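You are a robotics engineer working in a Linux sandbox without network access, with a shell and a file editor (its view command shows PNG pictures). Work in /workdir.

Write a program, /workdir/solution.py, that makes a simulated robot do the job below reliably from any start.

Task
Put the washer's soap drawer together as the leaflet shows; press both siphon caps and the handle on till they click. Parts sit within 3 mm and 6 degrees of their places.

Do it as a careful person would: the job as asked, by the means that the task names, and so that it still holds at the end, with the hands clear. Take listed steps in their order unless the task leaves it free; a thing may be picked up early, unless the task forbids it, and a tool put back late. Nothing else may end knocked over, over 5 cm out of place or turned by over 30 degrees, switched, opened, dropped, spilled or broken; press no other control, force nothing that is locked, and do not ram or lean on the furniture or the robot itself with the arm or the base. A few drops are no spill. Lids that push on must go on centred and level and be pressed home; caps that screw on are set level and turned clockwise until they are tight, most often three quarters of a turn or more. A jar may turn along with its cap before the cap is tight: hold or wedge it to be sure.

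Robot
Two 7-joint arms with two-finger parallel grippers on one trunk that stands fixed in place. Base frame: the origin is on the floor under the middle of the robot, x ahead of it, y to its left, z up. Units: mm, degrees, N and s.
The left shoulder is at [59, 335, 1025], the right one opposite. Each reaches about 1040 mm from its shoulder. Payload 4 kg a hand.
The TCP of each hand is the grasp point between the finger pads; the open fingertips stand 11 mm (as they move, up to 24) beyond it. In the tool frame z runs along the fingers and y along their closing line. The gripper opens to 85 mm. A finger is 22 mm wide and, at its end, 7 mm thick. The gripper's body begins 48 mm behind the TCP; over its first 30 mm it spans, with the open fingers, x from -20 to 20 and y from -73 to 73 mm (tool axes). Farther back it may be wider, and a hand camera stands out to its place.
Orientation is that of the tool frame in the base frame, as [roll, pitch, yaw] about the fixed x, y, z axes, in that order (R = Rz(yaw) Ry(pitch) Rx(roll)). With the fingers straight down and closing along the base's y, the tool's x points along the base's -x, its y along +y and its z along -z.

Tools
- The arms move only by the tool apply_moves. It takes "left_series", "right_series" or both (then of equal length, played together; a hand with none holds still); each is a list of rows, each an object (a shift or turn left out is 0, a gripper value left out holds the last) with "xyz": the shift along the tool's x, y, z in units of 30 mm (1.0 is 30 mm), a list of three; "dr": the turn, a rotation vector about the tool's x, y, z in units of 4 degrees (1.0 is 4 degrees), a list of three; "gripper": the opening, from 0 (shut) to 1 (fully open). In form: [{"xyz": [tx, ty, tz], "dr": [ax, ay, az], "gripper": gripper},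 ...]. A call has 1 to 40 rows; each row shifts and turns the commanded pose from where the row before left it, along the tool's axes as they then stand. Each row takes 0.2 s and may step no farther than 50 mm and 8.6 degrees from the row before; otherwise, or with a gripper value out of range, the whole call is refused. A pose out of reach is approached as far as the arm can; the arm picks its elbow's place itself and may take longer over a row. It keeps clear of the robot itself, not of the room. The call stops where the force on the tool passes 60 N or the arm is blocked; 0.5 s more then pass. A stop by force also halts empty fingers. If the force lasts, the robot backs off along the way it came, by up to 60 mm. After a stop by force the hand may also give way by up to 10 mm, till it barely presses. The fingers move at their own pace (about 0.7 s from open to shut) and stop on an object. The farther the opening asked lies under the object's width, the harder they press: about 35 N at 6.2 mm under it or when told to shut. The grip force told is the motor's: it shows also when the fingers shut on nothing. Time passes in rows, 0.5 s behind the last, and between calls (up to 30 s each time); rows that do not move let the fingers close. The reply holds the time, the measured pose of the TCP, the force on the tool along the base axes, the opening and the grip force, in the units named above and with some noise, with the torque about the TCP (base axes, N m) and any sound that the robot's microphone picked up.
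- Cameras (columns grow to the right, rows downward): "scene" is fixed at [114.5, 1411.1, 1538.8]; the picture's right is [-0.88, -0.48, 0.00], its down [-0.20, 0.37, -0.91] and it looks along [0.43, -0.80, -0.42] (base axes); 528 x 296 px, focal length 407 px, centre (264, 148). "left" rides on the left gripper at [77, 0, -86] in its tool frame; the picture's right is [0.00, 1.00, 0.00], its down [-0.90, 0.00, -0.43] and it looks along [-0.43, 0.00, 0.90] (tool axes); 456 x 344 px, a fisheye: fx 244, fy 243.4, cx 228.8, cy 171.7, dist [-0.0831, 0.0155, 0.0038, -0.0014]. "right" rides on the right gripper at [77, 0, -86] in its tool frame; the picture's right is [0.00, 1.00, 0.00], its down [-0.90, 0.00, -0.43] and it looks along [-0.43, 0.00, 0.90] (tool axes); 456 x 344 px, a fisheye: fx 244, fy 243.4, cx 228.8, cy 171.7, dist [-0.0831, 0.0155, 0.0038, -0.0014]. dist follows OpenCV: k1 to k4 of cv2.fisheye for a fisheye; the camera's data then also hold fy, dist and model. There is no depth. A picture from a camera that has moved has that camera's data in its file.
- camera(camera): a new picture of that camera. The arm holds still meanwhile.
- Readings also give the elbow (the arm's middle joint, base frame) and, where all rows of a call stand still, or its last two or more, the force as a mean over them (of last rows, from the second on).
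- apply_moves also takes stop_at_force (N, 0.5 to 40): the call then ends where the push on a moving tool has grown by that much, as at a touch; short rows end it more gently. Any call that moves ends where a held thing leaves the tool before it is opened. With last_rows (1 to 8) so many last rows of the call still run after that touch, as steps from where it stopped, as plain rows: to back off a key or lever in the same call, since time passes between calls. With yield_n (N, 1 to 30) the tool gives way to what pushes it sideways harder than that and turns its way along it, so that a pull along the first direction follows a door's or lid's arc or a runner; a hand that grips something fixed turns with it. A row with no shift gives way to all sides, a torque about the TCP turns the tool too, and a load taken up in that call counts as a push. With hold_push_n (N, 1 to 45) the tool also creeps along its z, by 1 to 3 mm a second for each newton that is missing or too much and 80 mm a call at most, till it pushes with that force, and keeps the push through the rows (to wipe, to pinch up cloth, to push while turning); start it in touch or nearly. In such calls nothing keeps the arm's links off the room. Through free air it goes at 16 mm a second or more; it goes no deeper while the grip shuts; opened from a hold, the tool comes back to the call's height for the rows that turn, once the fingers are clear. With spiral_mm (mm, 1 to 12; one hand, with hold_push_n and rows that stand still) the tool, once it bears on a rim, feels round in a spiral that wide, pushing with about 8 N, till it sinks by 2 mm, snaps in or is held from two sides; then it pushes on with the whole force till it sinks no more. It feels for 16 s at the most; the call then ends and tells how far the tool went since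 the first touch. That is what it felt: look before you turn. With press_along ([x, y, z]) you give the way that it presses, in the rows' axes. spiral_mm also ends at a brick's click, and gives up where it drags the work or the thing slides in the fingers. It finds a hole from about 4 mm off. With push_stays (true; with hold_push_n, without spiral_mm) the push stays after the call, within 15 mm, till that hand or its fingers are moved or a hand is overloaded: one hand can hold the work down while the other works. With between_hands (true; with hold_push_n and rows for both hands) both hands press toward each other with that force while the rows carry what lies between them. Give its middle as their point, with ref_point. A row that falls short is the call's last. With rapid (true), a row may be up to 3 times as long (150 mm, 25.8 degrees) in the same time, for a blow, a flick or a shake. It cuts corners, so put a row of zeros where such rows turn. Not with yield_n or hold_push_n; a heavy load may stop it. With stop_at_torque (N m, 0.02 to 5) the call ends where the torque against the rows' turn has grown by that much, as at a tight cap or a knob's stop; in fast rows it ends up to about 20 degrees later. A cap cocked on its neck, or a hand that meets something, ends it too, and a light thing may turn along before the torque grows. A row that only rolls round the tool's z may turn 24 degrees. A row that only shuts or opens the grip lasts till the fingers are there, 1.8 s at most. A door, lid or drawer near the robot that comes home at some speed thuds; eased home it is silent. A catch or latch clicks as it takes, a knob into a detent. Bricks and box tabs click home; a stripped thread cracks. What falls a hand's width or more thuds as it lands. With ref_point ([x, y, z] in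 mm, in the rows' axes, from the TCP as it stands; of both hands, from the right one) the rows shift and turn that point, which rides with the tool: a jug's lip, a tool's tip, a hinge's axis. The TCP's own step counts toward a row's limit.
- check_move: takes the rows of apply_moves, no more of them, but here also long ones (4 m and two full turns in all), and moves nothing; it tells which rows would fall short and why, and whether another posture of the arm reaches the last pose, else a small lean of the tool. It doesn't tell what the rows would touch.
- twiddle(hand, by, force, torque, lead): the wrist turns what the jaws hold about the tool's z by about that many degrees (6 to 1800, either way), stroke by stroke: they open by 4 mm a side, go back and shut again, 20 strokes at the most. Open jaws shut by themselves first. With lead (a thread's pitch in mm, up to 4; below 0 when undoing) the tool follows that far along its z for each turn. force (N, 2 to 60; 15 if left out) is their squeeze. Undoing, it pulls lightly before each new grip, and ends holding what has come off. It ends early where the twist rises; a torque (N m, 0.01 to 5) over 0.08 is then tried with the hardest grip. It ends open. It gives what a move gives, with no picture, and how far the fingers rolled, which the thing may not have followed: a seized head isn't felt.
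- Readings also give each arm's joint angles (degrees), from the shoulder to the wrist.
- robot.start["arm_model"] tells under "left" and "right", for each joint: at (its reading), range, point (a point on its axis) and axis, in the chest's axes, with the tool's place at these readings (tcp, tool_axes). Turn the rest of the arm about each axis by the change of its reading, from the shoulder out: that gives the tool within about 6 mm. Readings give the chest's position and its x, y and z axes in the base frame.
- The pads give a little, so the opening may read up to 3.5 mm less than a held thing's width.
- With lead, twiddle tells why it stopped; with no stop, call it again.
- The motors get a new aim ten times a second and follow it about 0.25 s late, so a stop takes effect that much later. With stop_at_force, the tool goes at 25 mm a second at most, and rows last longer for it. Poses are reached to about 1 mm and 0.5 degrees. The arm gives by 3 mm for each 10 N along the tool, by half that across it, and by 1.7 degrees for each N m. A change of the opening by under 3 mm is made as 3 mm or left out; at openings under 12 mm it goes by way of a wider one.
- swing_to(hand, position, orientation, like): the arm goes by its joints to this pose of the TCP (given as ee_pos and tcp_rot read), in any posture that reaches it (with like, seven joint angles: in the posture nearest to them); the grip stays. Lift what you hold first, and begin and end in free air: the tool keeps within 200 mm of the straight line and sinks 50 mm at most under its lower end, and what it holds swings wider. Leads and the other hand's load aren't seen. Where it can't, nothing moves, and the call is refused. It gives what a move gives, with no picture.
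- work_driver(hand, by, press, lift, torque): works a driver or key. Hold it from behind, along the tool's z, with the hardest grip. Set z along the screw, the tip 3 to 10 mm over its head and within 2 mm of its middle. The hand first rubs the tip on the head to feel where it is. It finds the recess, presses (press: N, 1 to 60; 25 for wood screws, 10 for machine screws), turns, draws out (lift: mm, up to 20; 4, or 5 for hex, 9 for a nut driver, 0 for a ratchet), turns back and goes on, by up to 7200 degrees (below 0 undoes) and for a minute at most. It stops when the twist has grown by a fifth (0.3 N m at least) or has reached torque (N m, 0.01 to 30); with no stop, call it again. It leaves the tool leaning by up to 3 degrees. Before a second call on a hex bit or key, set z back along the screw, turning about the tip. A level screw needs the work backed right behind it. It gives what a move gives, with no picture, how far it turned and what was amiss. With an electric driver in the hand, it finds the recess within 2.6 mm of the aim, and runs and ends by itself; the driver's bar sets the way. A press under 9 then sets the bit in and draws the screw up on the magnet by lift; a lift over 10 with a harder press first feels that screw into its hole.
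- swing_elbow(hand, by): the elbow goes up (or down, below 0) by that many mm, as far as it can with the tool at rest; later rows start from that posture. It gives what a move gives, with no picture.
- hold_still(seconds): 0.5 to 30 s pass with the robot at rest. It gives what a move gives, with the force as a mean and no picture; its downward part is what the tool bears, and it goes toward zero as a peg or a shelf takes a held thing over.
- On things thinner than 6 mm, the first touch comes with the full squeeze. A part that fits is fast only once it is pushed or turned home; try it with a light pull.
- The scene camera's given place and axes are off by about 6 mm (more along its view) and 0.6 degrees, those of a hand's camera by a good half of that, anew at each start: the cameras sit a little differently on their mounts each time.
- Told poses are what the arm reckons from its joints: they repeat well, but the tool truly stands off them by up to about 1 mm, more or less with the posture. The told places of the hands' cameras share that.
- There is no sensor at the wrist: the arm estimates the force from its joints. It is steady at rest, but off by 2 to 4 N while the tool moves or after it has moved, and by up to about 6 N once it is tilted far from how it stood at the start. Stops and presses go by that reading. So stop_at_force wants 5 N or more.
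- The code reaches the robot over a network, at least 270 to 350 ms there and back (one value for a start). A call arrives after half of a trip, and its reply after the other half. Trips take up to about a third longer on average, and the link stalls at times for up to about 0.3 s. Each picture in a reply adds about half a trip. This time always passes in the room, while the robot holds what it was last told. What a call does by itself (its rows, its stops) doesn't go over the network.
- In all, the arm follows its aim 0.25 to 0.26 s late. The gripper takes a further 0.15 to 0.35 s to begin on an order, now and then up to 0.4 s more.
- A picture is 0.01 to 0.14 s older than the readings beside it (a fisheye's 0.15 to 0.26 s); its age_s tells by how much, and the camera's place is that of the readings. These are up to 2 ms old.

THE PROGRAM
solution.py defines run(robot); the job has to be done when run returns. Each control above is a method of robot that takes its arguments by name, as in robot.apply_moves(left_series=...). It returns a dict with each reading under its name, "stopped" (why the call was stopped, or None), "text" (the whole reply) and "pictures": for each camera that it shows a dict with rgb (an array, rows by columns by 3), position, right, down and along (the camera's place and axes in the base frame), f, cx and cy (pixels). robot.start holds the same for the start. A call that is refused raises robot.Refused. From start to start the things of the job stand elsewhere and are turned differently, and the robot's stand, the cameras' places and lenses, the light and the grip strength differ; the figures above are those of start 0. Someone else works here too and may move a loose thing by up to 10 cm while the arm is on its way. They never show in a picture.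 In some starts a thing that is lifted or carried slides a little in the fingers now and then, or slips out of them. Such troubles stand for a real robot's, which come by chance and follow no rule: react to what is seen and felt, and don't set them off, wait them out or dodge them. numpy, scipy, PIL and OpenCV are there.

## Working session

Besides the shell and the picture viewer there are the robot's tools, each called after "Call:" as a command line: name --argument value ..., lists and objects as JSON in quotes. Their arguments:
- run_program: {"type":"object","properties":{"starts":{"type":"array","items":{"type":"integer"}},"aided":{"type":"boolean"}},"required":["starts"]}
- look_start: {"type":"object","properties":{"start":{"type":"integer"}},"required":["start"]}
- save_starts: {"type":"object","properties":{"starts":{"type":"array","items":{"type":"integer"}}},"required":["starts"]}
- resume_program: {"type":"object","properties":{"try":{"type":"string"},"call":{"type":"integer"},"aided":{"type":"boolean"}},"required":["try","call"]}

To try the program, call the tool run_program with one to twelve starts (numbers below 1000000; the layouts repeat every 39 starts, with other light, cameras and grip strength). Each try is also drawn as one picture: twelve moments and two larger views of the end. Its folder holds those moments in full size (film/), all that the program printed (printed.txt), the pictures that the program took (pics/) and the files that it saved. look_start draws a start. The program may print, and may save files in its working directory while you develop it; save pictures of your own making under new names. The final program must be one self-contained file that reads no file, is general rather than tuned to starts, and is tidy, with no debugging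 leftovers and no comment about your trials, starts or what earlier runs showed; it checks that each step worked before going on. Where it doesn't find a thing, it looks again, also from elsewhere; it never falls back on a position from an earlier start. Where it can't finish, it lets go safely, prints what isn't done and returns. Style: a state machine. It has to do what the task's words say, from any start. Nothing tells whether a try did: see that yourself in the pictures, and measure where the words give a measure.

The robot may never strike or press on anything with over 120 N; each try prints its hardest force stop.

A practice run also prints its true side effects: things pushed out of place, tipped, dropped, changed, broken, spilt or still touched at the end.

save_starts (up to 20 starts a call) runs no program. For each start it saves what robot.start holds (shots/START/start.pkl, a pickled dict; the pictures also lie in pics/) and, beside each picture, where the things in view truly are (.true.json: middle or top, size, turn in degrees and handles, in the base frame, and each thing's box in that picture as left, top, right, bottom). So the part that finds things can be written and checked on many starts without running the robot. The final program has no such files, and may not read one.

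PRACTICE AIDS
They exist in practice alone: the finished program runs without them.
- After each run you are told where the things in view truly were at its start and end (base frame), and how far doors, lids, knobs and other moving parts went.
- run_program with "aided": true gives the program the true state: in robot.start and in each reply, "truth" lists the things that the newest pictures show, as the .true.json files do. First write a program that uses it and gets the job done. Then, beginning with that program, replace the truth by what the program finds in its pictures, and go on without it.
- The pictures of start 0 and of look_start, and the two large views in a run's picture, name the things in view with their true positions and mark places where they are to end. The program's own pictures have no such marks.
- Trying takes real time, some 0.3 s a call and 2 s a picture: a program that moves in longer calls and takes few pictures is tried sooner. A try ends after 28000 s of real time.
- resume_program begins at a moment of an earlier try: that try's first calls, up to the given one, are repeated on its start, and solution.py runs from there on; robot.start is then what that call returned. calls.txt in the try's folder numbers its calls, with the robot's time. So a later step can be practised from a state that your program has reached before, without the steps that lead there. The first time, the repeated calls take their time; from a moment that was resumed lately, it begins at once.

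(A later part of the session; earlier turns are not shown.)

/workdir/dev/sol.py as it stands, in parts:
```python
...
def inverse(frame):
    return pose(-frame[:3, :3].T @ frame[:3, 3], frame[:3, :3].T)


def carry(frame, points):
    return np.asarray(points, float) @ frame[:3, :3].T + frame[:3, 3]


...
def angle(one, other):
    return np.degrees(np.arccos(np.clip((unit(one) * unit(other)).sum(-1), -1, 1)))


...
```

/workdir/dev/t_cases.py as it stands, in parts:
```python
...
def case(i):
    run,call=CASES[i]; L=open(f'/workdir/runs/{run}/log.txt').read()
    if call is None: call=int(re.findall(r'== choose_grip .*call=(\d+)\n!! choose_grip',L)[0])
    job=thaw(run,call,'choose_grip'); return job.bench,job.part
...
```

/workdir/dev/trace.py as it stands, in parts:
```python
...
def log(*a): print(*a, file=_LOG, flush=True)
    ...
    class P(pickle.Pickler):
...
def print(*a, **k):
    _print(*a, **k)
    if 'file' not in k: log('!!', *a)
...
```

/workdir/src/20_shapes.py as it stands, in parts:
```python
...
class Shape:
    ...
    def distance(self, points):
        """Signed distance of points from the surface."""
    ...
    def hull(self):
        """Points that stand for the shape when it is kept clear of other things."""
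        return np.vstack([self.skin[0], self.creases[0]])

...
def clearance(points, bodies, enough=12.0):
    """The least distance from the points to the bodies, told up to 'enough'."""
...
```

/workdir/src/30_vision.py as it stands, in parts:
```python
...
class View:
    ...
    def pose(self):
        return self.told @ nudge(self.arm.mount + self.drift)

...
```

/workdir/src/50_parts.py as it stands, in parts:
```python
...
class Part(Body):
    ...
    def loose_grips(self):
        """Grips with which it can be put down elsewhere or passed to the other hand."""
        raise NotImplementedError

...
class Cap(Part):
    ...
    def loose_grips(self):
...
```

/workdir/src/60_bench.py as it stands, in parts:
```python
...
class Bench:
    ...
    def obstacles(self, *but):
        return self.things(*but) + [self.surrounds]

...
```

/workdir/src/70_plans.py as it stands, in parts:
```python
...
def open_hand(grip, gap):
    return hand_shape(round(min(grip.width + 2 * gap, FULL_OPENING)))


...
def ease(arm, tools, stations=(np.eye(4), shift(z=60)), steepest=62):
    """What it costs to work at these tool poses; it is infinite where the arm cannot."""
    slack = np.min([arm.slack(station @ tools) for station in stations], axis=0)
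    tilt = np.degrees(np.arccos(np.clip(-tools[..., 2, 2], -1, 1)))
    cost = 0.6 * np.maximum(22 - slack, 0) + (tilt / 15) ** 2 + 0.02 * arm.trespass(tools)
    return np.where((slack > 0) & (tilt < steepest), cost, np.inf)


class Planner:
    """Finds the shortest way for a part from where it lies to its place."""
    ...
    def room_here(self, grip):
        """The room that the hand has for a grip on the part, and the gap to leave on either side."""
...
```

```bash
cd /workdir/dev; export OMP_NUM_THREADS=1 OPENBLAS_NUM_THREADS=1; cat > t_why2.py <<'E'
from t_cases import *
for i in map(int,sys.argv[1:]):
    b,p=case(i); b.unrest=3; P=Planner(b,p); G=p.loose_grips()
    print('case',i,p.name,'board',b.board.pose[:2,3].round(),'mid',carry(inverse(b.shell.pose),p.middle).round(),'axes',(inverse(b.shell.pose)@p.pose)[:3,:3].T.round(2).tolist())
    E=np.min([ease(a,p.pose@np.array([g.hold for g in G])) for a in b.arms],0)
    rows=[]
    for g,e in zip(G,E):
        t=p.pose@g.hold
        if not np.isfinite(e): continue
        pts=carry(t,open_hand(g,2.5).hull); bodies=b.obstacles(); c=[clearance(pts,[q],8)+(q is p) for q in bodies]; q=bodies[int(np.argmin(c))]
        w=open_hand(g,2.5).hull[q.shape.distance(carry(inverse(q.pose),pts)).argmin()]
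        rows.append((round(float(min(c)),1),round(float(P.room_here(g)[0]),1),g.width,g.hold[:3,3].round().tolist(),int(angle(t[:3,2],-Z)),round(float(e)),getattr(q,'name',[n for n,v in vars(b).items() if v is q]),w.round().tolist()))
    for r in sorted(rows,key=lambda r:-r[0])[:8:2]: print('  ',r)
E
python3 t_why2.py 0 1 4 7 > ../tmp/o1.txt & python3 t_why2.py 9 11 12 5 > ../tmp/o2.txt; wait; cat ../tmp/o1.txt ../tmp/o2.txt
```

```text
case 0 sieve board [528.  50.] mid [ 29. -57.  27.] axes [[0.64, 0.57, 0.52], [0.61, 0.03, -0.79], [-0.47, 0.82, -0.33]]
   (-0.4, -0.4, 48, [45.0, -16.0, 24.0], 20, 2, ['shell'], [0.0, -26.0, 20.0])
   (-0.4, -0.4, 48, [44.0, -15.0, 24.0], 20, 2, ['shell'], [0.0, -26.0, 20.0])
   (-0.5, -0.5, 48, [42.0, -17.0, 24.0], 19, 4, ['shell'], [0.0, -26.0, 20.0])
   (-0.5, -0.5, 48, [40.0, -18.0, 24.0], 20, 9, ['shell'], [0.0, -26.0, 20.0])
case 1 short divider board [528.  51.] mid [ 33. -71.  28.] axes [[0.21, 0.98, 0.0], [-0.66, 0.14, -0.74], [-0.72, 0.15, 0.68]]
   (-0.6, -0.6, np.float64(62.6), [0.0, -12.0, 59.0], 8, 0, ['shell'], [-8.0, -47.0, 10.0])
   (-0.7, -0.7, np.float64(62.6), [0.0, -11.0, 58.0], 8, 0, ['shell'], [-8.0, -47.0, 10.0])
   (-0.9, -0.9, np.float64(62.6), [0.0, -12.0, 56.0], 0, 0, ['shell'], [-8.0, -47.0, 2.0])
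   (-0.9, -0.9, np.float64(62.6), [0.0, -12.0, 56.0], 0, 0, ['shell'], [-8.0, -47.0, -3.0])
case 4 gel flap board [528.  51.] mid [35. -5. 18.] axes [[0.01, -1.0, -0.0], [0.38, 0.01, -0.93], [0.93, 0.01, 0.38]]
   (-0.8, 0.0, 25, [0.0, -23.0, 62.0], 8, 0, ['shell'], [11.0, 21.0, 23.0])
   (-0.8, 0.0, 25, [0.0, -22.0, 53.0], 30, 10, 'gel flap', [-11.0, 19.0, 20.0])
   (-1.0, 0.0, 25, [0.0, -21.0, 64.0], 0, 0, ['shell'], [11.0, 22.0, -4.0])
   (-1.0, 0.0, 25, [0.0, -19.0, 64.0], 0, 0, ['shell'], [11.0, 22.0, -8.0])
case 7 short divider board [628. -51.] mid [-31. -66.  25.] axes [[-0.05, -1.0, -0.0], [0.57, -0.02, -0.82], [0.82, -0.04, 0.57]]
   (-1.0, -1.0, 25, [0.0, -18.0, 69.0], 0, 0, 'long divider', [9.0, -22.0, 23.0])
   (-1.0, -1.0, 25, [0.0, -21.0, 67.0], 8, 0, 'long divider', [9.0, -22.0, 23.0])
   (-1.0, -1.0, 25, [0.0, -17.0, 68.0], 0, 0, 'long divider', [9.0, -22.0, 23.0])
   (-1.0, -1.0, 25, [0.0, -20.0, 66.0], 8, 0, 'long divider', [9.0, -22.0, 23.0])
case 9 gel flap board [628. -50.] mid [ 39. -44.  31.] axes [[-0.55, 0.83, -0.0], [-0.62, -0.41, 0.66], [0.55, 0.37, 0.75]]
   (0.0, 0.0, 25, [0.0, 18.0, 82.0], 8, 5, ['shell'], [-4.0, 22.0, 23.0])
   (-0.7, -0.7, 25, [0.0, 18.0, 76.0], 8, 3, ['shell'], [3.0, 22.0, 20.0])
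   (-1.5, -1.5, 25, [0.0, 16.0, 72.0], 15, 1, ['shell'], [-2.0, 28.0, 18.0])
   (-1.6, -1.6, 25, [0.0, 17.0, 76.0], 8, 3, ['shell'], [3.0, 22.0, 20.0])
case 11 short divider board [527.  50.] mid [  -5. -139.   28.] axes [[-0.11, 0.53, 0.84], [0.19, -0.82, 0.54], [0.97, 0.22, -0.01]]
   (3.5, 4.2, 68, [3.0, 11.0, 34.0], 8, 0, 'short divider', [5.0, 36.0, 8.0])
   (3.5, 4.1, 68, [2.0, 10.0, 34.0], 8, 0, 'short divider', [3.0, 36.0, 12.0])
   (1.4, 1.4, 68, [-1.0, 9.0, 34.0], 15, 1, 'sieve', [-14.0, -69.0, -40.0])
   (0.1, 0.1, 68, [3.0, 8.0, 34.0], 0, 0, ['shell'], [14.0, 52.0, -22.0])
case 12 gel flap board [528. 100.] mid [34. 82. 19.] axes [[-0.02, 1.0, -0.04], [-0.4, -0.05, -0.92], [-0.92, -0.01, 0.4]]
   (0.0, 0.0, 25, [0.0, -23.0, 62.0], 8, 0, 'long divider', [-11.0, -21.0, 23.0])
   (-0.2, 0.0, 25, [0.0, -20.0, 65.0], 2, 0, 'long divider', [-11.0, -22.0, 21.0])
   (-0.2, 0.0, 25, [0.0, -19.0, 64.0], 2, 0, 'long divider', [-11.0, -22.0, 21.0])
   (-0.8, 0.0, 25, [0.0, -15.0, 63.0], 2, 12, 'gel flap', [-11.0, 15.0, 21.0])
case 5 gel flap board [529.  -0.] mid [ 33. -41.   8.] axes [[-1.0, 0.01, 0.0], [0.0, 0.0, 1.0], [0.01, 1.0, -0.0]]
   (-1.8, -1.9, np.float64(62.6), [0.0, 14.0, 37.0], 30, 4, ['shell'], [11.0, 40.0, 17.0])
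   (-1.8, 0.0, 25, [0.0, 18.0, 42.0], 38, 6, ['shell'], [9.0, -22.0, 23.0])
   (-1.8, 0.0, 25, [0.0, 18.0, 47.0], 38, 6, ['shell'], [9.0, -22.0, 23.0])
   (-1.8, -1.8, 48, [-25.0, 20.0, 24.0], 0, 9, 'sieve', [11.0, -34.0, 18.0])
```

```bash
cd /workdir/runs; python3 - <<'E'
import glob,re
for f in sorted(glob.glob('0[234]*_start*/log.txt')):
    if f[:3]=='044' and 0: continue
    L=open(f).read().split('\n')
    for i,l in enumerate(L):
        if 'left the fingers' in l and l.startswith('!!'):
            k=max(j for j in range(i) if L[j].startswith('== ') and not L[j].startswith('== let'))
            rows=[re.sub(r' F \[.*?\] open',' o',x.strip())[:40]+' '+' '.join(re.findall(r'in row \d+|left the tool',x)) for x in L[k:i] if 'call' in x and not x.startswith('==')][-1:]
            nxt=[x for x in L[i:i+14] if 'spot' in x][:1]
            pos=re.findall(r'(?:False|True) (\[.*?\])',nxt[0]) if nxt else ''
            print(f[:11],l[3:].replace(' left the fingers',''),rows,pos)
E
```

```text
022_start0/ aim: the siphon cap ['call l 39  o 0.0 25.4  stopped in row 14 in row 14 left the tool'] ['[-64.2, 201.5, 28.4]']
022_start0/ aim: the siphon cap ['call r 40  o 0.0 25.9  stopped in row 8  in row 8 left the tool'] ['[-92.7, -236.5, 19.6]']
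022_start0/ aim: the siphon cap ['call l 30  o 0.0 28.2  stopped in row 6  in row 6 left the tool'] ['[-94.5, 286.2, 19.1]']
022_start1/ set_down: the siphon cap ['call l 35  o 0.0 25.9  stopped in row 34 in row 34 left the tool'] ['[-58.9, 99.6, 19.1]']
022_start1/ aim: the short divider ['call r 18  o 0.0 25.7  stopped in row 7  in row 7 left the tool'] ['[72.0, -170.4, 34.8]']
022_start12 set_down: the siphon cap ['call r 40  o 0.0 28.3  stopped in row 40 in row 40 left the tool'] ['[-100.4, 175.8, 19.0]']
022_start13 take: the short divider ["call r 7 {'stop_at_force': 20} o 0.0 33. in row 6 left the tool"] ['[-13.1, -291.0, 34.7]']
022_start13 set_down: the handle ['call l 22  o 0.0 34.2  stopped in row 14 in row 14 left the tool'] ['[-61.0, 259.7, 22.3]']
022_start17 set_down: the siphon cap ['call r 40  o 0.0 20.2  stopped in row 21 in row 21 left the tool'] ['[-70.4, -181.2, 14.1]']
022_start17 set_down: the siphon cap ['call r 40  o 0.0 20.1  stopped in row 39 in row 39 left the tool'] ['[-96.8, -297.6, 19.7]']
022_start17 aim: the softener cover ['call l 18  o 0.0 20.0  stopped in row 9  in row 9 left the tool'] ['[-38.2, 122.7, 69.7]']
022_start25 aim: the gel flap ['call r 33  o 0.0 32.9  stopped in row 10 in row 10 left the tool'] ['[86.3, -222.4, 45.5]']
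022_start28 take: the long divider ["call r 7 {'stop_at_force': 20} o 0.0 22. in row 6 left the tool"] ['[-100.7, -20.4, 36.2]']
022_start3/ set_down: the siphon cap ['call r 40  o 0.0 25.7  stopped in row 26 in row 26 left the tool'] ['[-72.9, -296.1, 19.8]']
036_start1/ set_down: the siphon cap ['call l 40  o 0.0 25.7  stopped in row 10 in row 10 left the tool'] ['[-184.9, 522.7, 7.2]']
036_start14 take: the gel flap ["call r 7 {'stop_at_force': 20} o 0.0 31. in row 6 left the tool"] ['[84.1, -288.9, 36.0]']
036_start16 fit: the sieve ["call r 23 {'stop_at_force': 12} o 0.0 34 in row 17 left the tool"] ['[89.8, -105.3, 38.1]']
036_start18 aim: the siphon cap ['call l 19  o 0.0 31.0  stopped in row 10 in row 10 left the tool'] ['[-37.3, -141.8, 19.1]']
036_start18 aim: the siphon cap ['call l 19  o 0.0 30.9  stopped in row 12 in row 12 left the tool'] ['[-15.8, -99.7, 74.9]']
036_start18 take: the gel flap ["call r 7 {'stop_at_force': 20} o 0.0 31. in row 7 left the tool"] ['[98.9, -301.3, 35.3]']
036_start6/ aim: the handle ['call l 13  o 0.0 31.9 [-1.4, 1.0, 18.3,  in row 13 left the tool'] ['[56.7, 144.5, 7.8]']
038_start9/ aim: the handle ['call l 14  o 0.0 24.2 [-0.9, -54.2, 18.4 in row 9 left the tool'] ['[52.4, 154.5, 8.1]']
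038_start9/ aim: the handle ['call l 36  o 0.0 24.4 [-25.4, -61.2, 39. in row 22 left the tool'] ['[16.1, 171.2, 18.2]']
039_start1/ set_down: the handle ['call l 40  o 0.0 26.8  stopped in row 17 in row 17 left the tool'] ['[-54.4, 248.1, 16.7]']
039_start23 aim: the front panel ['call l 13  o 0.0 30.9  stopped in row 5  in row 5 left the tool'] ['[54.0, 246.4, 49.6]']
039_start3/ take: the short divider ["call r 7 {'stop_at_force': 11} o 0.0 26. in row 6 left the tool"] ['[84.4, -208.4, 34.2]']
039_start9/ take: the long divider ["call r 7 {'stop_at_force': 11} o 0.0 24. in row 7 left the tool"] ['[-99.3, -19.5, 36.2]']
042_start47 take: the short divider ["call r 7 {'stop_at_force': 11} o 0.0 17. in row 7 left the tool"] ['[86.3, -208.8, 33.9]']
042_start47 aim: the handle ['call l 27  o 0.0 18.4  stopped in row 9  in row 9 left the tool'] ['[-28.3, 186.6, 8.1]']
042_start49 aim: the gel flap ['call r 21  o 0.0 16.8  stopped in row 14 in row 14 left the tool'] ['[89.3, -61.9, 86.9]']
042_start49 pass_on: the gel flap ['call r 30  o 0.0 18.4  stopped in row 22 in row 22 left the tool'] ['[-87.4, -146.3, 44.7]']
043_start48 set_down: the siphon cap ['call r 35  o 0.0 35.3  stopped in row 15 in row 15 left the tool'] ['[25.1, -254.9, 11.5]']
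043_start58 aim: the gel flap ['call r 21  o 0.0 26.9  stopped in row 10 in row 10 left the tool'] ['[87.7, -175.3, 35.4]']
043_start59 set_down: the siphon cap ['call r 33  o 0.0 26.5  stopped in row 14 in row 14 left the tool'] ['[-110.6, -226.5, 18.4]']
043_start60 take: the front panel ["call l 7 {'stop_at_force': 11} o 0.0 24. in row 6 left the tool"] ['[50.6, 299.5, 40.7]']
044_start65 pass_on: the short divider ['call l 40  o 0.0 20.2  stopped in row 10 in row 10 left the tool'] ['[-11.0, -77.0, 62.7]']
044_start67 aim: the softener cover ['call l 18  o 0.0 22.7  stopped in row 9  in row 9 left the tool'] ['[-31.8, 132.0, 21.2]']
044_start78 aim: the long divider ['call l 15  o 0.0 27.2  stopped in row 10 in row 10 left the tool'] ['[28.8, -20.5, 79.4]']
044_start78 set_down: the short divider ['call l 3  o 0.0 28.3  stopped in row 3 ( in row 3 left the tool'] ['[-14.8, -210.3, 34.9]']
044_start79 set_down: the siphon cap ['call r 40  o 0.0 26.8  stopped in row 6  in row 6 left the tool'] ['[-40.2, -369.8, 2.9]']
044_start83 aim: the handle ['call l 26  o 0.0 27.6 [-0.1, -6.1, 18.0, in row 24 left the tool'] ['[56.8, 140.2, 8.0]']
044_start83 aim: the handle ['call l 26  o 0.0 26.4 [-0.2, -0.2, 17.3, in row 25 left the tool'] ['[57.3, 143.4, 8.1]']
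044_start84 take: the softener cover ["call l 7 {'stop_at_force': 13} o 0.0 35. in row 7 left the tool"] ['[-31.9, 139.6, 12.9]']
044_start84 take: the handle ["call l 7 {'stop_at_force': 11} o 0.0 35. in row 6 left the tool"] ['[77.2, 249.4, 7.9]']
```

```bash
cd /workdir; ls; ls dev src; wc -l src/*; cat dev/build.py
```

```text
dev
pics
runs
shots
solution.py
src
src_v1
start0
tmp
tools_view.py
dev:
base.py
build.py
cal.pkl
cal4.pkl
dims.py
dl
drop.py
e.py
e1.py
e2.py
e3.py
ed.py
f1.py
fitlib.py
fk.py
kit.pkl
lg
mounts.pkl
offline.py
ortho.py
pv.pkl
resume.py
sheet.py
sl
sol.py
t1.py
t_board.py
t_cache.py
t_cal.py
t_cases.py
t_col.py
t_conf.py
t_cover.py
t_crop.py
t_d1.py
t_drop.py
t_find.py
t_handle.py
t_lay.py
t_merit.py
t_pads.py
t_pads2.py
t_pads3.py
t_pads4.py
t_pads5.py
t_pads6.py
t_pads7.py
t_plan.py
t_post.py
t_rand.py
t_route.py
t_s.py
t_sh.py
t_shell.py
t_shove.py
t_sieve.py
t_syn.py
t_why.py
t_why2.py
trace.py
vis.py
x_collect.py
x_drag.py
x_drop.py
x_h1.py
x_h2.py
x_jit.py
x_miss.py
x_prof.py
x_stop.py
x_t.py
x_under.py

src:
10_head.py
20_shapes.py
30_vision.py
40_arm.py
50_parts.py
60_bench.py
70_plans.py
80_job.py
   102 src/10_head.py
   266 src/20_shapes.py
   305 src/30_vision.py
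   196 src/40_arm.py
   336 src/50_parts.py
   507 src/60_bench.py
   214 src/70_plans.py
   344 src/80_job.py
  2270 total
import glob,sys
def source(): return ''.join(open(f).read() for f in sorted(glob.glob('/workdir/src/*.py')))
if __name__=='__main__':
    s=source().rstrip()+'\n'
    open('/workdir/dev/sol.py','w').write(s)
    for f in sys.argv[1:]: s+='\n\n'+open(f).read()
    open('/workdir/solution.py','w').write(s)
```

```bash
cd /workdir; cat src/10_head* src/20_shapes* src/30_vision*
```

```text
"""Puts the washer's soap drawer together in the order of the leaflet.

Every part is found in the hand cameras' pictures by fitting its drawing to them, and is
measured again in the fingers, just over its place, before it is put in.  A state machine
(class Job) takes each part through find, take, aim, fit and check.  Units: mm, degrees, N.
"""
import copy
import heapq
import itertools
from collections import namedtuple
from functools import cached_property, lru_cache, partial

import cv2
import numpy as np
from scipy.linalg import block_diag
from scipy.spatial import cKDTree
from scipy.spatial.distance import cdist
from scipy.spatial.transform import Rotation


class Trouble(Exception):
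    """A step did not work out; the state machine looks again."""


# ------------------------------------------------------------------ poses (4 x 4 matrices)

X, Y, Z = np.eye(3)


def unit(vector):
    return vector / (np.linalg.norm(vector, axis=-1, keepdims=True) + 1e-12)


def pose(position=(0, 0, 0), axes=np.eye(3)):
    result = np.eye(4)
    result[:3, :3], result[:3, 3] = axes, position
    return result


def shift(x=0.0, y=0.0, z=0.0):
    return pose((x, y, z))


def turn(axis, degrees, about=np.zeros(3)):
    axes = Rotation.from_rotvec(unit(np.asarray(axis, float)) * degrees, degrees=True).as_matrix()
    return pose(about - axes @ about, axes)


def inverse(frame):
    return pose(-frame[:3, :3].T @ frame[:3, 3], frame[:3, :3].T)


def carry(frame, points):
    return np.asarray(points, float) @ frame[:3, :3].T + frame[:3, 3]


def nudge(steps):
    """Pose, or poses, of six numbers each: a shift and a rotation vector."""
    steps = np.asarray(steps, float)
    result = np.tile(np.eye(4), steps.shape[:-1] + (1, 1))
    result[..., :3, :3] = Rotation.from_rotvec(steps[..., 3:], degrees=True).as_matrix()
    result[..., :3, 3] = steps[..., :3]
    return result


def offset(origin, frame):
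    """The six numbers that lead from one pose to another, in the axes of the first."""
    step = inverse(origin) @ frame
    return np.r_[step[:3, 3], Rotation.from_matrix(step[:3, :3]).as_rotvec(degrees=True)]


def apart(one, other):
    """Distance and angle between two poses."""
    step = offset(one, other)
    return np.linalg.norm(step[:3]), np.linalg.norm(step[3:])


def angle(one, other):
    return np.degrees(np.arccos(np.clip((unit(one) * unit(other)).sum(-1), -1, 1)))


def frame_of(position, z_axis, y_hint):
    z_axis = unit(np.asarray(z_axis, float))
    x_axis = unit(np.cross(y_hint, z_axis))
    return pose(position, np.column_stack([x_axis, np.cross(z_axis, x_axis), z_axis]))


def above(tool, height):
    """A tool pose raised in the plane of its fingers, so that they slide off what they stand round."""
    return pose(unit(Z - tool[2, 1] * tool[:3, 1]) * height) @ tool


def righted(tool, share):
    """A tool pose with a share of its lean taken out."""
    return turn(np.cross(Z, tool[:3, 2]), share * angle(tool[:3, 2], -Z), about=tool[:3, 3]) @ tool


def heading(azimuth, elevation=0.0):
    a, e = np.radians([azimuth, elevation])
    return np.array([np.cos(a) * np.cos(e), np.sin(a) * np.cos(e), np.sin(e)])


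# ------------------------------------------------------------------ shapes

def spread(low, high, spacing):
    count = max(1, int(round((high - low) / spacing)))
    return low + (np.arange(count) + 0.5) * (high - low) / count, (high - low) / count


def circle(radius, spacing):
    turns, _ = spread(0, 2 * np.pi, min(spacing / radius, 0.5))
    return np.column_stack([np.cos(turns), np.sin(turns), 0 * turns])


class Shape:
    """Boxes (x0, x1, y0, y1, z0, z1), whose edges may be rounded, rods along z (x, y, z0, z1, radius)
    and the mouths of holes (middle, outward normal, radius)."""

    def __init__(self, boxes=(), rods=(), holes=(), spacing=3.0, rounding=0.0):
        self.boxes = np.sort(np.array(boxes, float).reshape(-1, 3, 2), axis=2)
        self.rods, self.holes, self.spacing, self.rounding = list(rods), list(holes), spacing, rounding
        spans = list(self.boxes) + [[(x - r, x + r), (y - r, y + r), (a, b)] for x, y, a, b, r in rods]
        self.low, self.high = np.min(spans, axis=(0, 2)), np.max(spans, axis=(0, 2))
        self.middle, self.size = (self.low + self.high) / 2, np.linalg.norm(self.high - self.low)
        self.round = not len(self.boxes)

    def distance(self, points):
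        """Signed distance of points from the surface."""
        best = np.full(len(points), np.inf)
        overs = [np.maximum(box[:, 0] - points, points - box[:, 1]) for box in self.boxes]
        overs += [np.column_stack([np.hypot(points[:, 0] - x, points[:, 1] - y) - r,
                                   np.maximum(a - points[:, 2], points[:, 2] - b)])
                  for x, y, a, b, r in self.rods]
        for over in overs:
            best = np.minimum(best, np.linalg.norm(np.maximum(over, 0), axis=1) + np.minimum(over.max(1), 0))
        return best

    def entry(self, eye, rays, grown=0.0):
        """How far each ray from the eye runs before it enters the shape."""
        def slabs(low, high, reciprocal):
            first, second = (low - grown - eye) * reciprocal, (high + grown - eye) * reciprocal
            return np.minimum(first, second), np.maximum(first, second)

        result = np.full(len(rays), np.inf)
        reciprocal = 1 / np.where(np.abs(rays) < 1e-9, 1e-9, rays)
        near, far = slabs(self.low, self.high, reciprocal)
        close = np.flatnonzero((near.max(1) < far.min(1)) & (far.min(1) > 0))
        rays, reciprocal, best = rays[close], reciprocal[close], result[close]
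        spans = []
        for box in self.boxes:
            near, far = slabs(box[:, 0] + 0.45 * self.rounding, box[:, 1] - 0.45 * self.rounding, reciprocal)
            spans.append((near.max(1), far.min(1)))
        for x, y, a, b, r in self.rods:
            near, far = slabs(np.full(3, a), np.full(3, b), reciprocal)
            start, square = eye[:2] - (x, y), (rays[:, :2] ** 2).sum(1) + 1e-12
            mid = -(rays[:, :2] @ start) / square
            half = np.sqrt(np.maximum(mid ** 2 - (start @ start - (r + grown) ** 2) / square, 0))
            spans.append((np.maximum(near[:, 2], mid - half), np.minimum(far[:, 2], mid + half)))
        for near, far in spans:
            best = np.where((near < far) & (near > 0), np.minimum(best, near), best)
        result[close] = best
        return result

    @cached_property
    def skin(self):
        """Points on the surface, and their normals scaled by the area each stands for."""
        points, normals = [], []
        for box, axis, side in itertools.product(self.boxes, range(3), (0, 1)):
            lines = [([box[k, side]], 1.0) if k == axis else spread(*box[k], self.spacing) for k in range(3)]
            points.append(np.array(list(itertools.product(*[line for line, _ in lines]))))
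            area = np.prod([step for _, step in lines])
            normals.append(np.tile(np.eye(3)[axis] * (2 * side - 1) * area, (len(points[-1]), 1)))
        for x, y, a, b, r in self.rods:
            heights, step = spread(a, b, self.spacing)
            ring = circle(r, self.spacing)
            points += [ring * r + (x, y, z) for z in heights]
            normals += [ring * 2 * np.pi * r / len(ring) * step] * len(heights)
            radii, step = spread(0, r, self.spacing)
            for radius, (z, sign) in itertools.product(radii, ((a, -1), (b, 1))):
                ring = circle(radius, self.spacing)
                points.append(ring * radius + (x, y, z))
                normals.append(np.tile(Z * sign * 2 * np.pi * radius / len(ring) * step, (len(ring), 1)))
        points, normals = np.vstack(points), np.vstack(normals)
        keep = self.distance(points + 0.1 * unit(normals)) > 0.05
        return points[keep], normals[keep]

    @cached_property
    def creases(self):
        """Points on the outer edges, with the normals of the faces that meet there and the edge's radius."""
        found = []
        for box, axis, i, j in itertools.product(self.boxes, range(3), (0, 1), (0, 1)):
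            a, b = (axis + 1) % 3, (axis + 2) % 3
            line, _ = spread(*box[axis] + (self.rounding, -self.rounding), self.spacing * 0.7)
            points = np.zeros((len(line), 3))
            points[:, axis], points[:, a], points[:, b] = line, box[a, i], box[b, j]
            found.append(np.broadcast_arrays(points, np.eye(3)[a] * (2 * i - 1), np.eye(3)[b] * (2 * j - 1), self.rounding))
        for x, y, a, b, r in self.rods:
            ring = circle(r, self.spacing * 0.5)
            found += [np.broadcast_arrays(ring * r + (x, y, z), ring, Z * sign, 0) for z, sign in ((a, -1), (b, 1))]
        points, first, second, radii = (np.vstack(column) for column in zip(*found))
        keep = np.all([self.distance(points + 0.2 * side) > 0.05
                       for side in (first + second, first - second, second - first)], axis=0)
        found = [(points[keep], first[keep], second[keep], radii[keep])]
        for middle, normal, r in self.holes:
            ring = circle(r, self.spacing * 0.5) @ frame_of(middle, normal, (1, 2, 3))[:3, :3].T
            found.append(np.broadcast_arrays(ring * r + middle, -ring, np.asarray(normal, float), 0))
        return [np.vstack(column) for column in zip(*found)]

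    @cached_property
    def hull(self):
        """Points that stand for the shape when it is kept clear of other things."""
        return np.vstack([self.skin[0], self.creases[0]])

    def edges(self, eye):
        """Edge points that face the eye, their directions, and which lie on the outline."""
        points, first, second, radii = self.creases
        facing = [((eye - points) * normal).sum(1) > 0 for normal in (first, second)]
        keep, outline, ways = facing[0] | facing[1], facing[0] ^ facing[1], np.cross(first, second)
        grazed = unit(np.cross(ways, eye - points)) * np.where(facing[0], 1, -1)[:, None]
        points = points + radii * (np.where(outline[:, None], grazed, unit(first + second)) - first - second)
        found = [(points[keep], ways[keep], outline[keep])]
        for x, y, a, b, r in self.rods:
            toward = np.r_[eye[:2] - (x, y), 0]
            share = min(r / (np.linalg.norm(toward) + 1e-9), 1.0)
            heights, _ = spread(a, b, self.spacing * 0.5)
            for sign in (-1, 1):
                normal = unit(toward) * share + np.cross(Z, unit(toward)) * sign * np.sqrt(1 - share ** 2)
                line = normal * r + (x, y, 0) + heights[:, None] * Z
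                line = line[self.distance(line + 0.2 * normal) > 0.05]
                found.append((line, np.tile(Z, (len(line), 1)), np.ones(len(line), bool)))
        return [np.concatenate(column) for column in zip(*found)]


class Lines:
    """Straight edges (x0, x1, y0, y1, z0, z1) that hide nothing."""

    def __init__(self, spans):
        ends = np.array(spans, float).reshape(-1, 1, 3, 2)
        self.points = (ends[..., 0] + (ends[..., 1] - ends[..., 0]) * np.linspace(0.15, 0.85, 12)[:, None]).reshape(-1, 3)
        self.ways = unit(ends[:, 0, :, 1] - ends[:, 0, :, 0]).repeat(12, axis=0)

    def entry(self, eye, rays, grown=0.0):
        return np.full(len(rays), np.inf)

    def edges(self, eye):
        return self.points, self.ways, np.ones(len(self.points), bool)


class Body:
    """A shape at a place in the base frame."""

    def __init__(self, shape, place, colour=None):
        self.shape, self.pose, self.colour = shape, place, colour

    @property
    def middle(self):
        return carry(self.pose, self.shape.middle)

    def entry(self, eye, rays, grown=0.0):
        return self.shape.entry(carry(inverse(self.pose), eye), rays @ self.pose[:3, :3], grown)


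def clearance(points, bodies, enough=12.0):
    """The least distance from the points to the bodies, told up to 'enough'."""
    least = enough
    for body in bodies:
        local = carry(inverse(body.pose), points)
        local = local[((local > body.shape.low - least) & (local < body.shape.high + least)).all(1)]
        if len(local):
            least = min(least, body.shape.distance(local).min())
    return least


def mirrored(boxes, axis):
    boxes = np.array(boxes, float).reshape(-1, 3, 2)
    twins = boxes.copy()
    twins[:, axis] *= -1
    return [box.ravel() for box in np.vstack([boxes, twins])]


def cheeks(x, y, length, inner, outer, height, along=0):
    """Two blocks with a gap between them that runs along x (0) or y (1)."""
    spans = [[(-length / 2, length / 2), (side * inner, side * outer)] for side in (-1, 1)]
    return [(*np.add(span[along], x), *np.add(span[1 - along], y), *height) for span in spans]


# ------------------------------------------------------------------ the drawings of the kit
# The board's frame lies in the middle of its top, with the leaflet toward +x and the drawer's
# front toward +y.  The frames of the parts lie in the middle of their feet.

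NEAR_SLOTS, FAR_SLOTS, ROW = (20, -50), (40, -85), 34
POSTS = ((-ROW, 50), (-ROW, -15))
FLOOR, RIM, POST_TOP = 4.0, 56.0, 30.0
CAP_LENGTH, CAP_RADIUS = 38.0, 11.0
HOLE_HEIGHT, PEG_LENGTH = 45.0, 7.0
PLATE_RACKS = ((-15, -290), (85, -210), (-15, -210), (85, -290))

BOARD = Shape([(-140, 140, -340, 340, -10, 0)], spacing=6)
TABLE = Shape([(-155, 360, -385, 385, -40, -10)], spacing=20)
SURROUNDS = Shape(mirrored([(-155, 900, 530, 900, -40, 170), (260, 900, 370, 530, -40, 140)], 1), spacing=100)
RACKS = Shape(
    [box for x, y in PLATE_RACKS for box in cheeks(x, y, 40, 2.5, 8.5, (0, 12))]
    + [box for y in (-35, 65) for box in cheeks(-100, y, 30, 2.5, 8.5, (0, 12), along=1)]
    + [box for x in (-15, 115) for box in cheeks(x, 304, 24, 4.5, 10.5, (0, 14))]
    + [box for y in (-90, 50) for box in cheeks(55, y, 40, 71, 79, (0, 12), along=1)]
    + cheeks(60, 210, 94, 4, 12, (0, 10)) + [(*span, 206, 214, 0, 10) for span in ((13, 21), (29, 91), (99, 107))]
    + [(15, 95, -151, -143, 0, 12)])
SHEET = Shape([(0, 4, -210, 210, 0, 305)], spacing=8)
LEAFLET = Shape([(-3, 6, -213, 213, -3, 308)] + [(x, x + 56, -213, 213, 0.58 * x, 0.58 * x + 40) for x in (0, 56, 112)], spacing=8)
LEAFLET_STANDS = shift(163, 0, -10) @ turn(Y, 30)
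SHELL = Shape(
    mirrored([(66, 70, -120, 120, 0, RIM)], 0) + mirrored([(-70, 70, 116, 120, 0, RIM)], 1)
    + [(-70, 70, -120, 120, 0, FLOOR), (-35, 35, 120, 124.5, 0, 54), (-45, 45, 124.5, 128, 0, 54),
       (-52, 52, 120, 128, 0, 5.5)]
    + [box for y in NEAR_SLOTS for box in cheeks(-63, y, 6, 2.5, 5.5, (FLOOR, 48))]
    + [box for y in FAR_SLOTS for box in cheeks(63, y, 6, 2.5, 5.5, (FLOOR, 48))]
    + [box for y in (-113, 113) for box in cheeks(0, y, 6, 2.5, 5.5, (FLOOR, 48), along=1)],
    rods=[(x, y, FLOOR, POST_TOP, 4.2) for x, y in POSTS])
SHELL_STANDS = shift(55, -20)
CAP = Shape(rods=[(0, 0, 0, CAP_LENGTH - 2, CAP_RADIUS), (0, 0, CAP_LENGTH - 2, CAP_LENGTH, CAP_RADIUS - 1.8)])
LONG_DIVIDER = Shape(
    [(-115.5, 115.5, -2, 2, 0, 52), (-33, 3, -2, 2, 52, 70)]
    + [box for x in NEAR_SLOTS for box in cheeks(x, 5, 6, 2.5, 5.5, (2, 45), along=1)]
< truncated lines 324-396 >
...y in bodies:
        seen[seen] = body.entry(eye, rays[seen], grown) > reach[seen] - 0.5
    return seen


class View:
    """A hand camera's picture, the place it was taken from, and the hands that hide part of it."""

    def __init__(self, picture, arm, tool, hands, steady=STEADY_VIEW):
        self.picture, self.rgb = picture, np.asarray(picture["rgb"], np.float32)
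        self.focal = np.array([picture["f"], picture.get("fy", picture["f"])])
        self.centre = np.array([picture["cx"], picture["cy"]])
        self.lens = np.r_[np.asarray(picture["dist"], float)[::-1], 1.0]
        self.arm, self.told, self.hands = arm, tool @ EYE, hands
        self.drift, self.steady, self.casts = np.zeros(6), steady, {}

    @property
    def pose(self):
        return self.told @ nudge(self.arm.mount + self.drift)

    @property
    def eye(self):
        return self.pose[:3, 3]

    def project(self, points):
        local = carry(inverse(self.pose), points)
        across = np.hypot(local[..., 0], local[..., 1]) + 1e-9
        theta = np.minimum(np.arctan2(across, local[..., 2]), 1.5)
        scale = theta * np.polyval(self.lens, theta ** 2) / across
        return self.centre + self.focal * local[..., :2] * scale[..., None]

    def rays(self, pixels):
        flat = (pixels - self.centre) / self.focal
        radius = np.linalg.norm(flat, axis=-1, keepdims=True) + 1e-9
        theta = radius
        for _ in range(8):
            theta = radius / np.polyval(self.lens, theta ** 2)
        return np.concatenate([flat / radius * np.sin(theta), np.cos(theta)], axis=-1) @ self.pose[:3, :3].T

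    def framed(self, pixels, border=4):
        size = np.array(self.rgb.shape[1::-1])
        return (((pixels > border) & (pixels < size - 1 - border)).all(-1)
                & (np.linalg.norm((pixels - self.centre) / self.focal, axis=-1) < 0.95))

    def sees(self, points, bodies):
        """Which of the points lie in the picture with nothing in front of them."""
        seen = self.framed(self.project(points))
        seen[seen] = in_sight(self.eye, points[seen], self.hands, 1.5)
        seen[seen] = in_sight(self.eye, points[seen], bodies)
        return seen

    @cached_property
    def grid(self):
        """Every second pixel of every second row."""
        rows, columns = self.rgb.shape[:2]
        return np.stack(np.meshgrid(np.arange(0.5, columns, 2), np.arange(0.5, rows, 2)), axis=-1)

    def depth(self, bodies, grown):
        """For each pixel, how far off the nearest of these bodies is."""
        nearest = np.full(self.grid.shape[:2], FAR_OFF, np.float32)
        for body in bodies:
            key = body.shape, body.pose.tobytes(), grown
            if key not in self.casts:
                self.casts[key] = body.entry(self.eye, self.rays(self.grid).reshape(-1, 3), grown).astype(np.float32)
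            nearest = np.minimum(nearest, self.casts[key].reshape(nearest.shape))
        return nearest.repeat(2, 0).repeat(2, 1)

    def covered(self, bodies, grown):
        return self.depth(bodies, grown) < FAR_OFF

    @property
    def blind(self):
        return self.covered(self.hands, 1.0) | ~self.framed(self.grid, 0).repeat(2, 0).repeat(2, 1)

    def likeness(self, colour):
        """For each pixel, from -1 to 1, whether it has this colour."""
        rgb = cv2.GaussianBlur(self.rgb, (0, 0), 0.6) / self.arm.white
        light = rgb.mean(2)
        red, green, blue = np.moveaxis(rgb / (3 * light[..., None] + 0.06), 2, 0)
        greenish, reddish, dusk = green - (red + blue) / 2, red - blue, np.maximum(0.2 - light, 0)
        margins = {
            "wood": ((reddish - 0.1) / 0.04, (light - 0.2) / 0.05),
            "blue": ((-reddish - 0.13) / 0.08,),
            "green": ((greenish - 0.1) / 0.03, (green - red - 0.04) / 0.03),
            "orange": ((red - green + 0.16 * light - 0.21) / 0.02, (reddish - 0.18) / 0.04, (light - 0.17) / 0.04),
            "black": ((0.12 + 2 * dusk - np.abs(reddish)) / 0.04, (0.02 + dusk - greenish) / 0.012, (0.52 - light) / 0.07),
            "grey": ((0.1 - np.abs(reddish)) / 0.04, (0.02 - greenish) / 0.012, (light - 0.16) / 0.05),
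        }[colour]
        return np.clip(np.min(margins, axis=0), -1, 1).astype(np.float32)

    def evidence(self, colour, table, known):
        """The likeness over the table, left open at blurred borders and where a known body could pass for that colour."""
        result = cv2.morphologyEx(self.likeness(colour), cv2.MORPH_CLOSE, np.ones((3, 3)), iterations=2)
        result = np.maximum(result, np.minimum(cv2.dilate(result, np.ones((3, 3))), 0))
        alike = self.covered([body for body in known if body.colour in (colour, "any")], 2.0)
        if colour == "black":  # grey in the shade is as dark as black in the light
            alike |= self.covered([body for body in known if body.colour == "grey"], 2.0) & (self.likeness("grey") > 0.9)
        on_table = self.covered([table], -7.0 if colour in ("grey", "black") else 14.0)
        result[self.blind | (result > 0) & (alike | ~on_table)] = 0
        return Evidence(self, result, self.depth(known, 0.5))

    def edges(self, body, bodies):
        """The edge points of a body that this picture can show, and their normals in it."""
        points, ways, outline = body.shape.edges(carry(inverse(body.pose), self.eye))
        world = carry(body.pose, points)
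        seen = self.sees(world, bodies) & (np.linalg.norm(world - self.eye, axis=1) < 520)
        pixels = self.project(world)
        along = self.project(carry(body.pose, points + 0.5 * ways)) - pixels
        if (seen & outline).any():
            seen &= outline | (cKDTree(pixels[seen & outline]).query(pixels)[0] > 3.5)
        seen &= np.linalg.norm(along, axis=1) > 0.1
        return points[seen], unit(along[seen])[:, ::-1] * (-1, 1)

    def nearest_edges(self, pixels, normals, reach):
        """Along each normal: how far off the likeliest edge lies, and how strong it is."""
        steps = np.arange(-reach - 1, reach + 1.01, 0.25)
        line = pixels[:, None] + normals[:, None] * steps[:, None]
        beside = (normals[:, ::-1] * (-1, 1))[:, None]
        profile = sum(sample(self.rgb, line + side * beside, cv2.INTER_CUBIC) for side in (-1, 0, 1)) / 3
        slope = np.linalg.norm(profile[:, 4:] - profile[:, :-4], axis=2) / np.sqrt(3)
        before, middle, after, steps = slope[:, :-2], slope[:, 1:-1], slope[:, 2:], steps[3:-3]
        merit = np.where((middle >= before) & (middle > after), middle * np.exp(-(steps / reach) ** 2), 0)
        best = np.arange(len(pixels)), merit.argmax(1)
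        curve = np.minimum(before[best] - 2 * middle[best] + after[best], -1e-6)
        distance = steps[best[1]] + np.clip(0.125 * (before[best] - after[best]) / curve, -0.25, 0.25)
        return distance, np.where(merit[best] > 0, middle[best], 0)


def view_of_pads(views):
    """The mean of one camera's pictures, in which only its open fingers stay sharp, in the tool's frame."""
    picture = dict(views[0].picture, rgb=np.mean([view.rgb for view in views], axis=0))
    return View(picture, views[0].arm, np.eye(4), [], STEADY_VIEW / 20)


def silhouette(view, colour):
    """A view in which the only edges are the borders of one colour."""
    twin = copy.copy(view)
    twin.rgb = np.repeat(cv2.GaussianBlur(view.likeness(colour), (0, 0), 1.0)[..., None] * 60, 3, axis=2)
    return twin


def fit_edges(views, free, fixed, others=(), reaches=(4, 3, 2, 1.5, 1.5), mounts=False):
    """Moves the free bodies ({body: its play}) and the cameras until the edges of the free and
    the fixed bodies lie on those in the pictures."""
    arms = list({view.arm.name: view.arm for view in views}.values()) if mounts else []
    owners = list(free) + list(views) + arms
    column = {owner: slice(6 * i, 6 * i + 6) for i, owner in enumerate(owners)}
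    plays = block_diag(*free.values(), *[view.steady for view in views], *[LOOSE_MOUNT] * len(arms))
    stiffness = np.linalg.inv(plays @ plays.T)
    state = np.concatenate([np.zeros(6)] * len(free) + [view.drift for view in views] + [arm.mount for arm in arms])
    starts = {body: (pose(body.middle), pose(-body.middle) @ body.pose) for body in free}
    bodies = list(free) + list(fixed)

    def leverage(frame, points, gradient):
        return np.hstack([gradient @ frame[:3, :3],
                          np.radians(np.cross(points - frame[:3, 3], gradient) @ frame[:3, :3])])

    for round_, reach in enumerate(reaches):
        if round_ % 2 == 0:
            edges = [(view, body, *view.edges(body, bodies + list(others))) for view in views for body in bodies]
        matches = []
        for view, body, points, normals in edges:
            if len(points):
                pixels = view.project(carry(body.pose, points))
                distance, strength = view.nearest_edges(pixels, normals, reach)
                matches.append((view, body, points, normals, pixels + normals * distance[:, None],
                                np.clip((strength - 3) / 15, 0, 1)))
        for _ in range(3):
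            normal, pull = stiffness.copy(), -stiffness @ state
            for view, body, points, normals, targets, trust in matches:
                world = carry(body.pose, points)
                pixels = view.project(world[None] + np.vstack([np.zeros(3), np.eye(3) * 0.1])[:, None])
                miss = ((targets - pixels[0]) * normals).sum(1)
                gradient = ((pixels[1:] - pixels[0]) * normals).sum(2).T / 0.1
                rows = np.zeros((len(points), len(state)))
                rows[:, column[view]] = -leverage(view.pose, world, gradient)
                if mounts:
                    rows[:, column[view.arm]] = rows[:, column[view]]
                if body in free:
                    rows[:, column[body]] = leverage(pose(body.middle), world, gradient)
                weight = 2 * trust / (1 + (miss / max(0.4, reach / 3)) ** 2) ** 2
                normal += rows.T @ (rows * weight[:, None])
                pull += rows.T @ (weight * miss)
            state = state + np.linalg.solve(normal, pull)
            for body, (pivot, start) in starts.items():
                body.pose = pivot @ nudge(state[column[body]]) @ start
            for view in views:
                view.drift = state[column[view]]
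            for arm in arms:
                arm.mount = state[column[arm]]
    for body, (pivot, start) in starts.items():
        if body.shape.round:
            body.pose = body.pose @ turn(Z, -offset(pivot @ start, body.pose)[5])


def support(views, body, others):
    """The share of a body's edges that the pictures bear out, and how many were in sight."""
    hits = []
    for view in views:
        points, normals = view.edges(body, [body] + list(others))
        if len(points):
            distance, strength = view.nearest_edges(view.project(carry(body.pose, points)), normals, 2)
            hits.extend((np.abs(distance) < 0.8) & (strength > 4))
    return (np.mean(hits) if hits else 0.0), len(hits)


def vote(seen, points):
    """The likeness that a picture shows at a two-dimensional array of points; 0 where something known hides them."""
    pixels, distance = seen.view.project(points), np.linalg.norm(seen.view.eye - points, axis=-1)
    return sample(seen.likeness, pixels) * (distance < sample(seen.depth, pixels, cv2.INTER_NEAREST) + 3)


def coverage(evidence, shape, poses):
    """For each pose of a shape: how much of it is seen in its colour, and how much in another (1 is all of it)."""
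    points, normals = shape.skin
    every = max(1, len(points) // 300)
    picks = np.random.default_rng(0).permutation(len(points))[::every]
    world = points[picks] @ poses[:, :3, :3].transpose(0, 2, 1) + poses[:, None, :3, 3]
    normals = normals[picks] @ poses[:, :3, :3].transpose(0, 2, 1)
    right, wrong, usual = 0.0, 0.0, 0.0
    for seen in evidence:
        toward = seen.view.eye - world
        area = np.maximum((toward * normals).sum(2), 0) / np.linalg.norm(toward, axis=2) ** 3
        votes = area * vote(seen, world)
        right, wrong = right + np.maximum(votes, 0).sum(1), wrong - np.minimum(votes, 0).sum(1)
        usual = usual + area.sum(1).mean()
    return right / usual, wrong / usual


def climb(merit, start, spreads, middle, rounds=6, count=80, settle=lambda poses: poses):
    """Random search for the pose of most merit near a start, by shifts along the base's axes and turns about 'middle'."""
    random, best = np.random.default_rng(1), start
    for round_ in range(rounds):
        steps = random.normal(size=(count, 6)) * np.asarray(spreads, float) * 0.7 ** round_
        steps[0] = 0
        pivot = pose(carry(best, middle))
        poses = settle(pivot @ nudge(steps) @ inverse(pivot) @ best)
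        best = poses[merit(poses).argmax()]
    return best


def find_mount(view, pads):
    """Sets where a camera sits on its hand, by its picture of the finger pads."""
    tries = []
    for guess in itertools.product((-4, 0, 4), (-5, 0, 5), (-12, -6, 0, 6, 12)):
        view.arm.mount = np.r_[guess, 0.0, 0.0, 0.0]
        fit_edges([view], {}, [pads], reaches=(6, 4, 2), mounts=True)
        tries.append((support([view], pads, [])[0], view.arm.mount))
    view.arm.mount = best_of(tries)[1]


def overhead(view, image, frame, xs, ys):
    """An image as it falls on the plane z = 0 of a frame; its rows run along x."""
    grid = np.stack(np.meshgrid(xs, ys, [0.0], indexing="ij"), axis=-1)[:, :, 0]
    return sample(image, view.project(carry(frame, grid)))


def find_board(views):
    """The board's rough pose: wood of its size, with the pale shell at its place on it."""
    cell = 8.0
    xs, ys = np.arange(0, 1100, cell), np.arange(-900, 900, cell)
    maps = [np.where(view.blind, 0, view.likeness("wood")).astype(np.float32) for view in views]
    across, along = np.meshgrid(np.arange(-36, 37) * cell, np.arange(-54, 55) * cell, indexing="ij")
    best = (-1.0, None)
    for height in np.arange(650, 851, 10.0):
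        plan = sum(overhead(view, wood, shift(z=height), xs, ys) for view, wood in zip(views, maps))
        for yaw in range(-24, 25, 3):
            x, y, _ = np.moveaxis(carry(turn(Z, -yaw), np.stack([across, along, 0 * along], -1)), -1, 0)
            beyond = np.maximum(np.abs(x) - BOARD.high[0], np.abs(y) - BOARD.high[1])
            pattern = np.where(beyond < -30, 0.2, np.where(beyond < 0, 1.0, np.where(beyond < 30, -1.0, 0.0)))
            pattern[(np.abs(x - SHELL_STANDS[0, 3]) < 60) & (np.abs(y - SHELL_STANDS[1, 3]) < 110)] = -0.5
            match = cv2.matchTemplate(plan, pattern.astype(np.float32), cv2.TM_CCORR) / np.abs(pattern).sum()
            row, column = np.unravel_index(match.argmax(), match.shape)
            if match.max() > best[0]:
                best = match.max(), shift(xs[row + 36], ys[column + 54], height) @ turn(Z, yaw)
    return best[1] if best[0] > 0.3 else None
```

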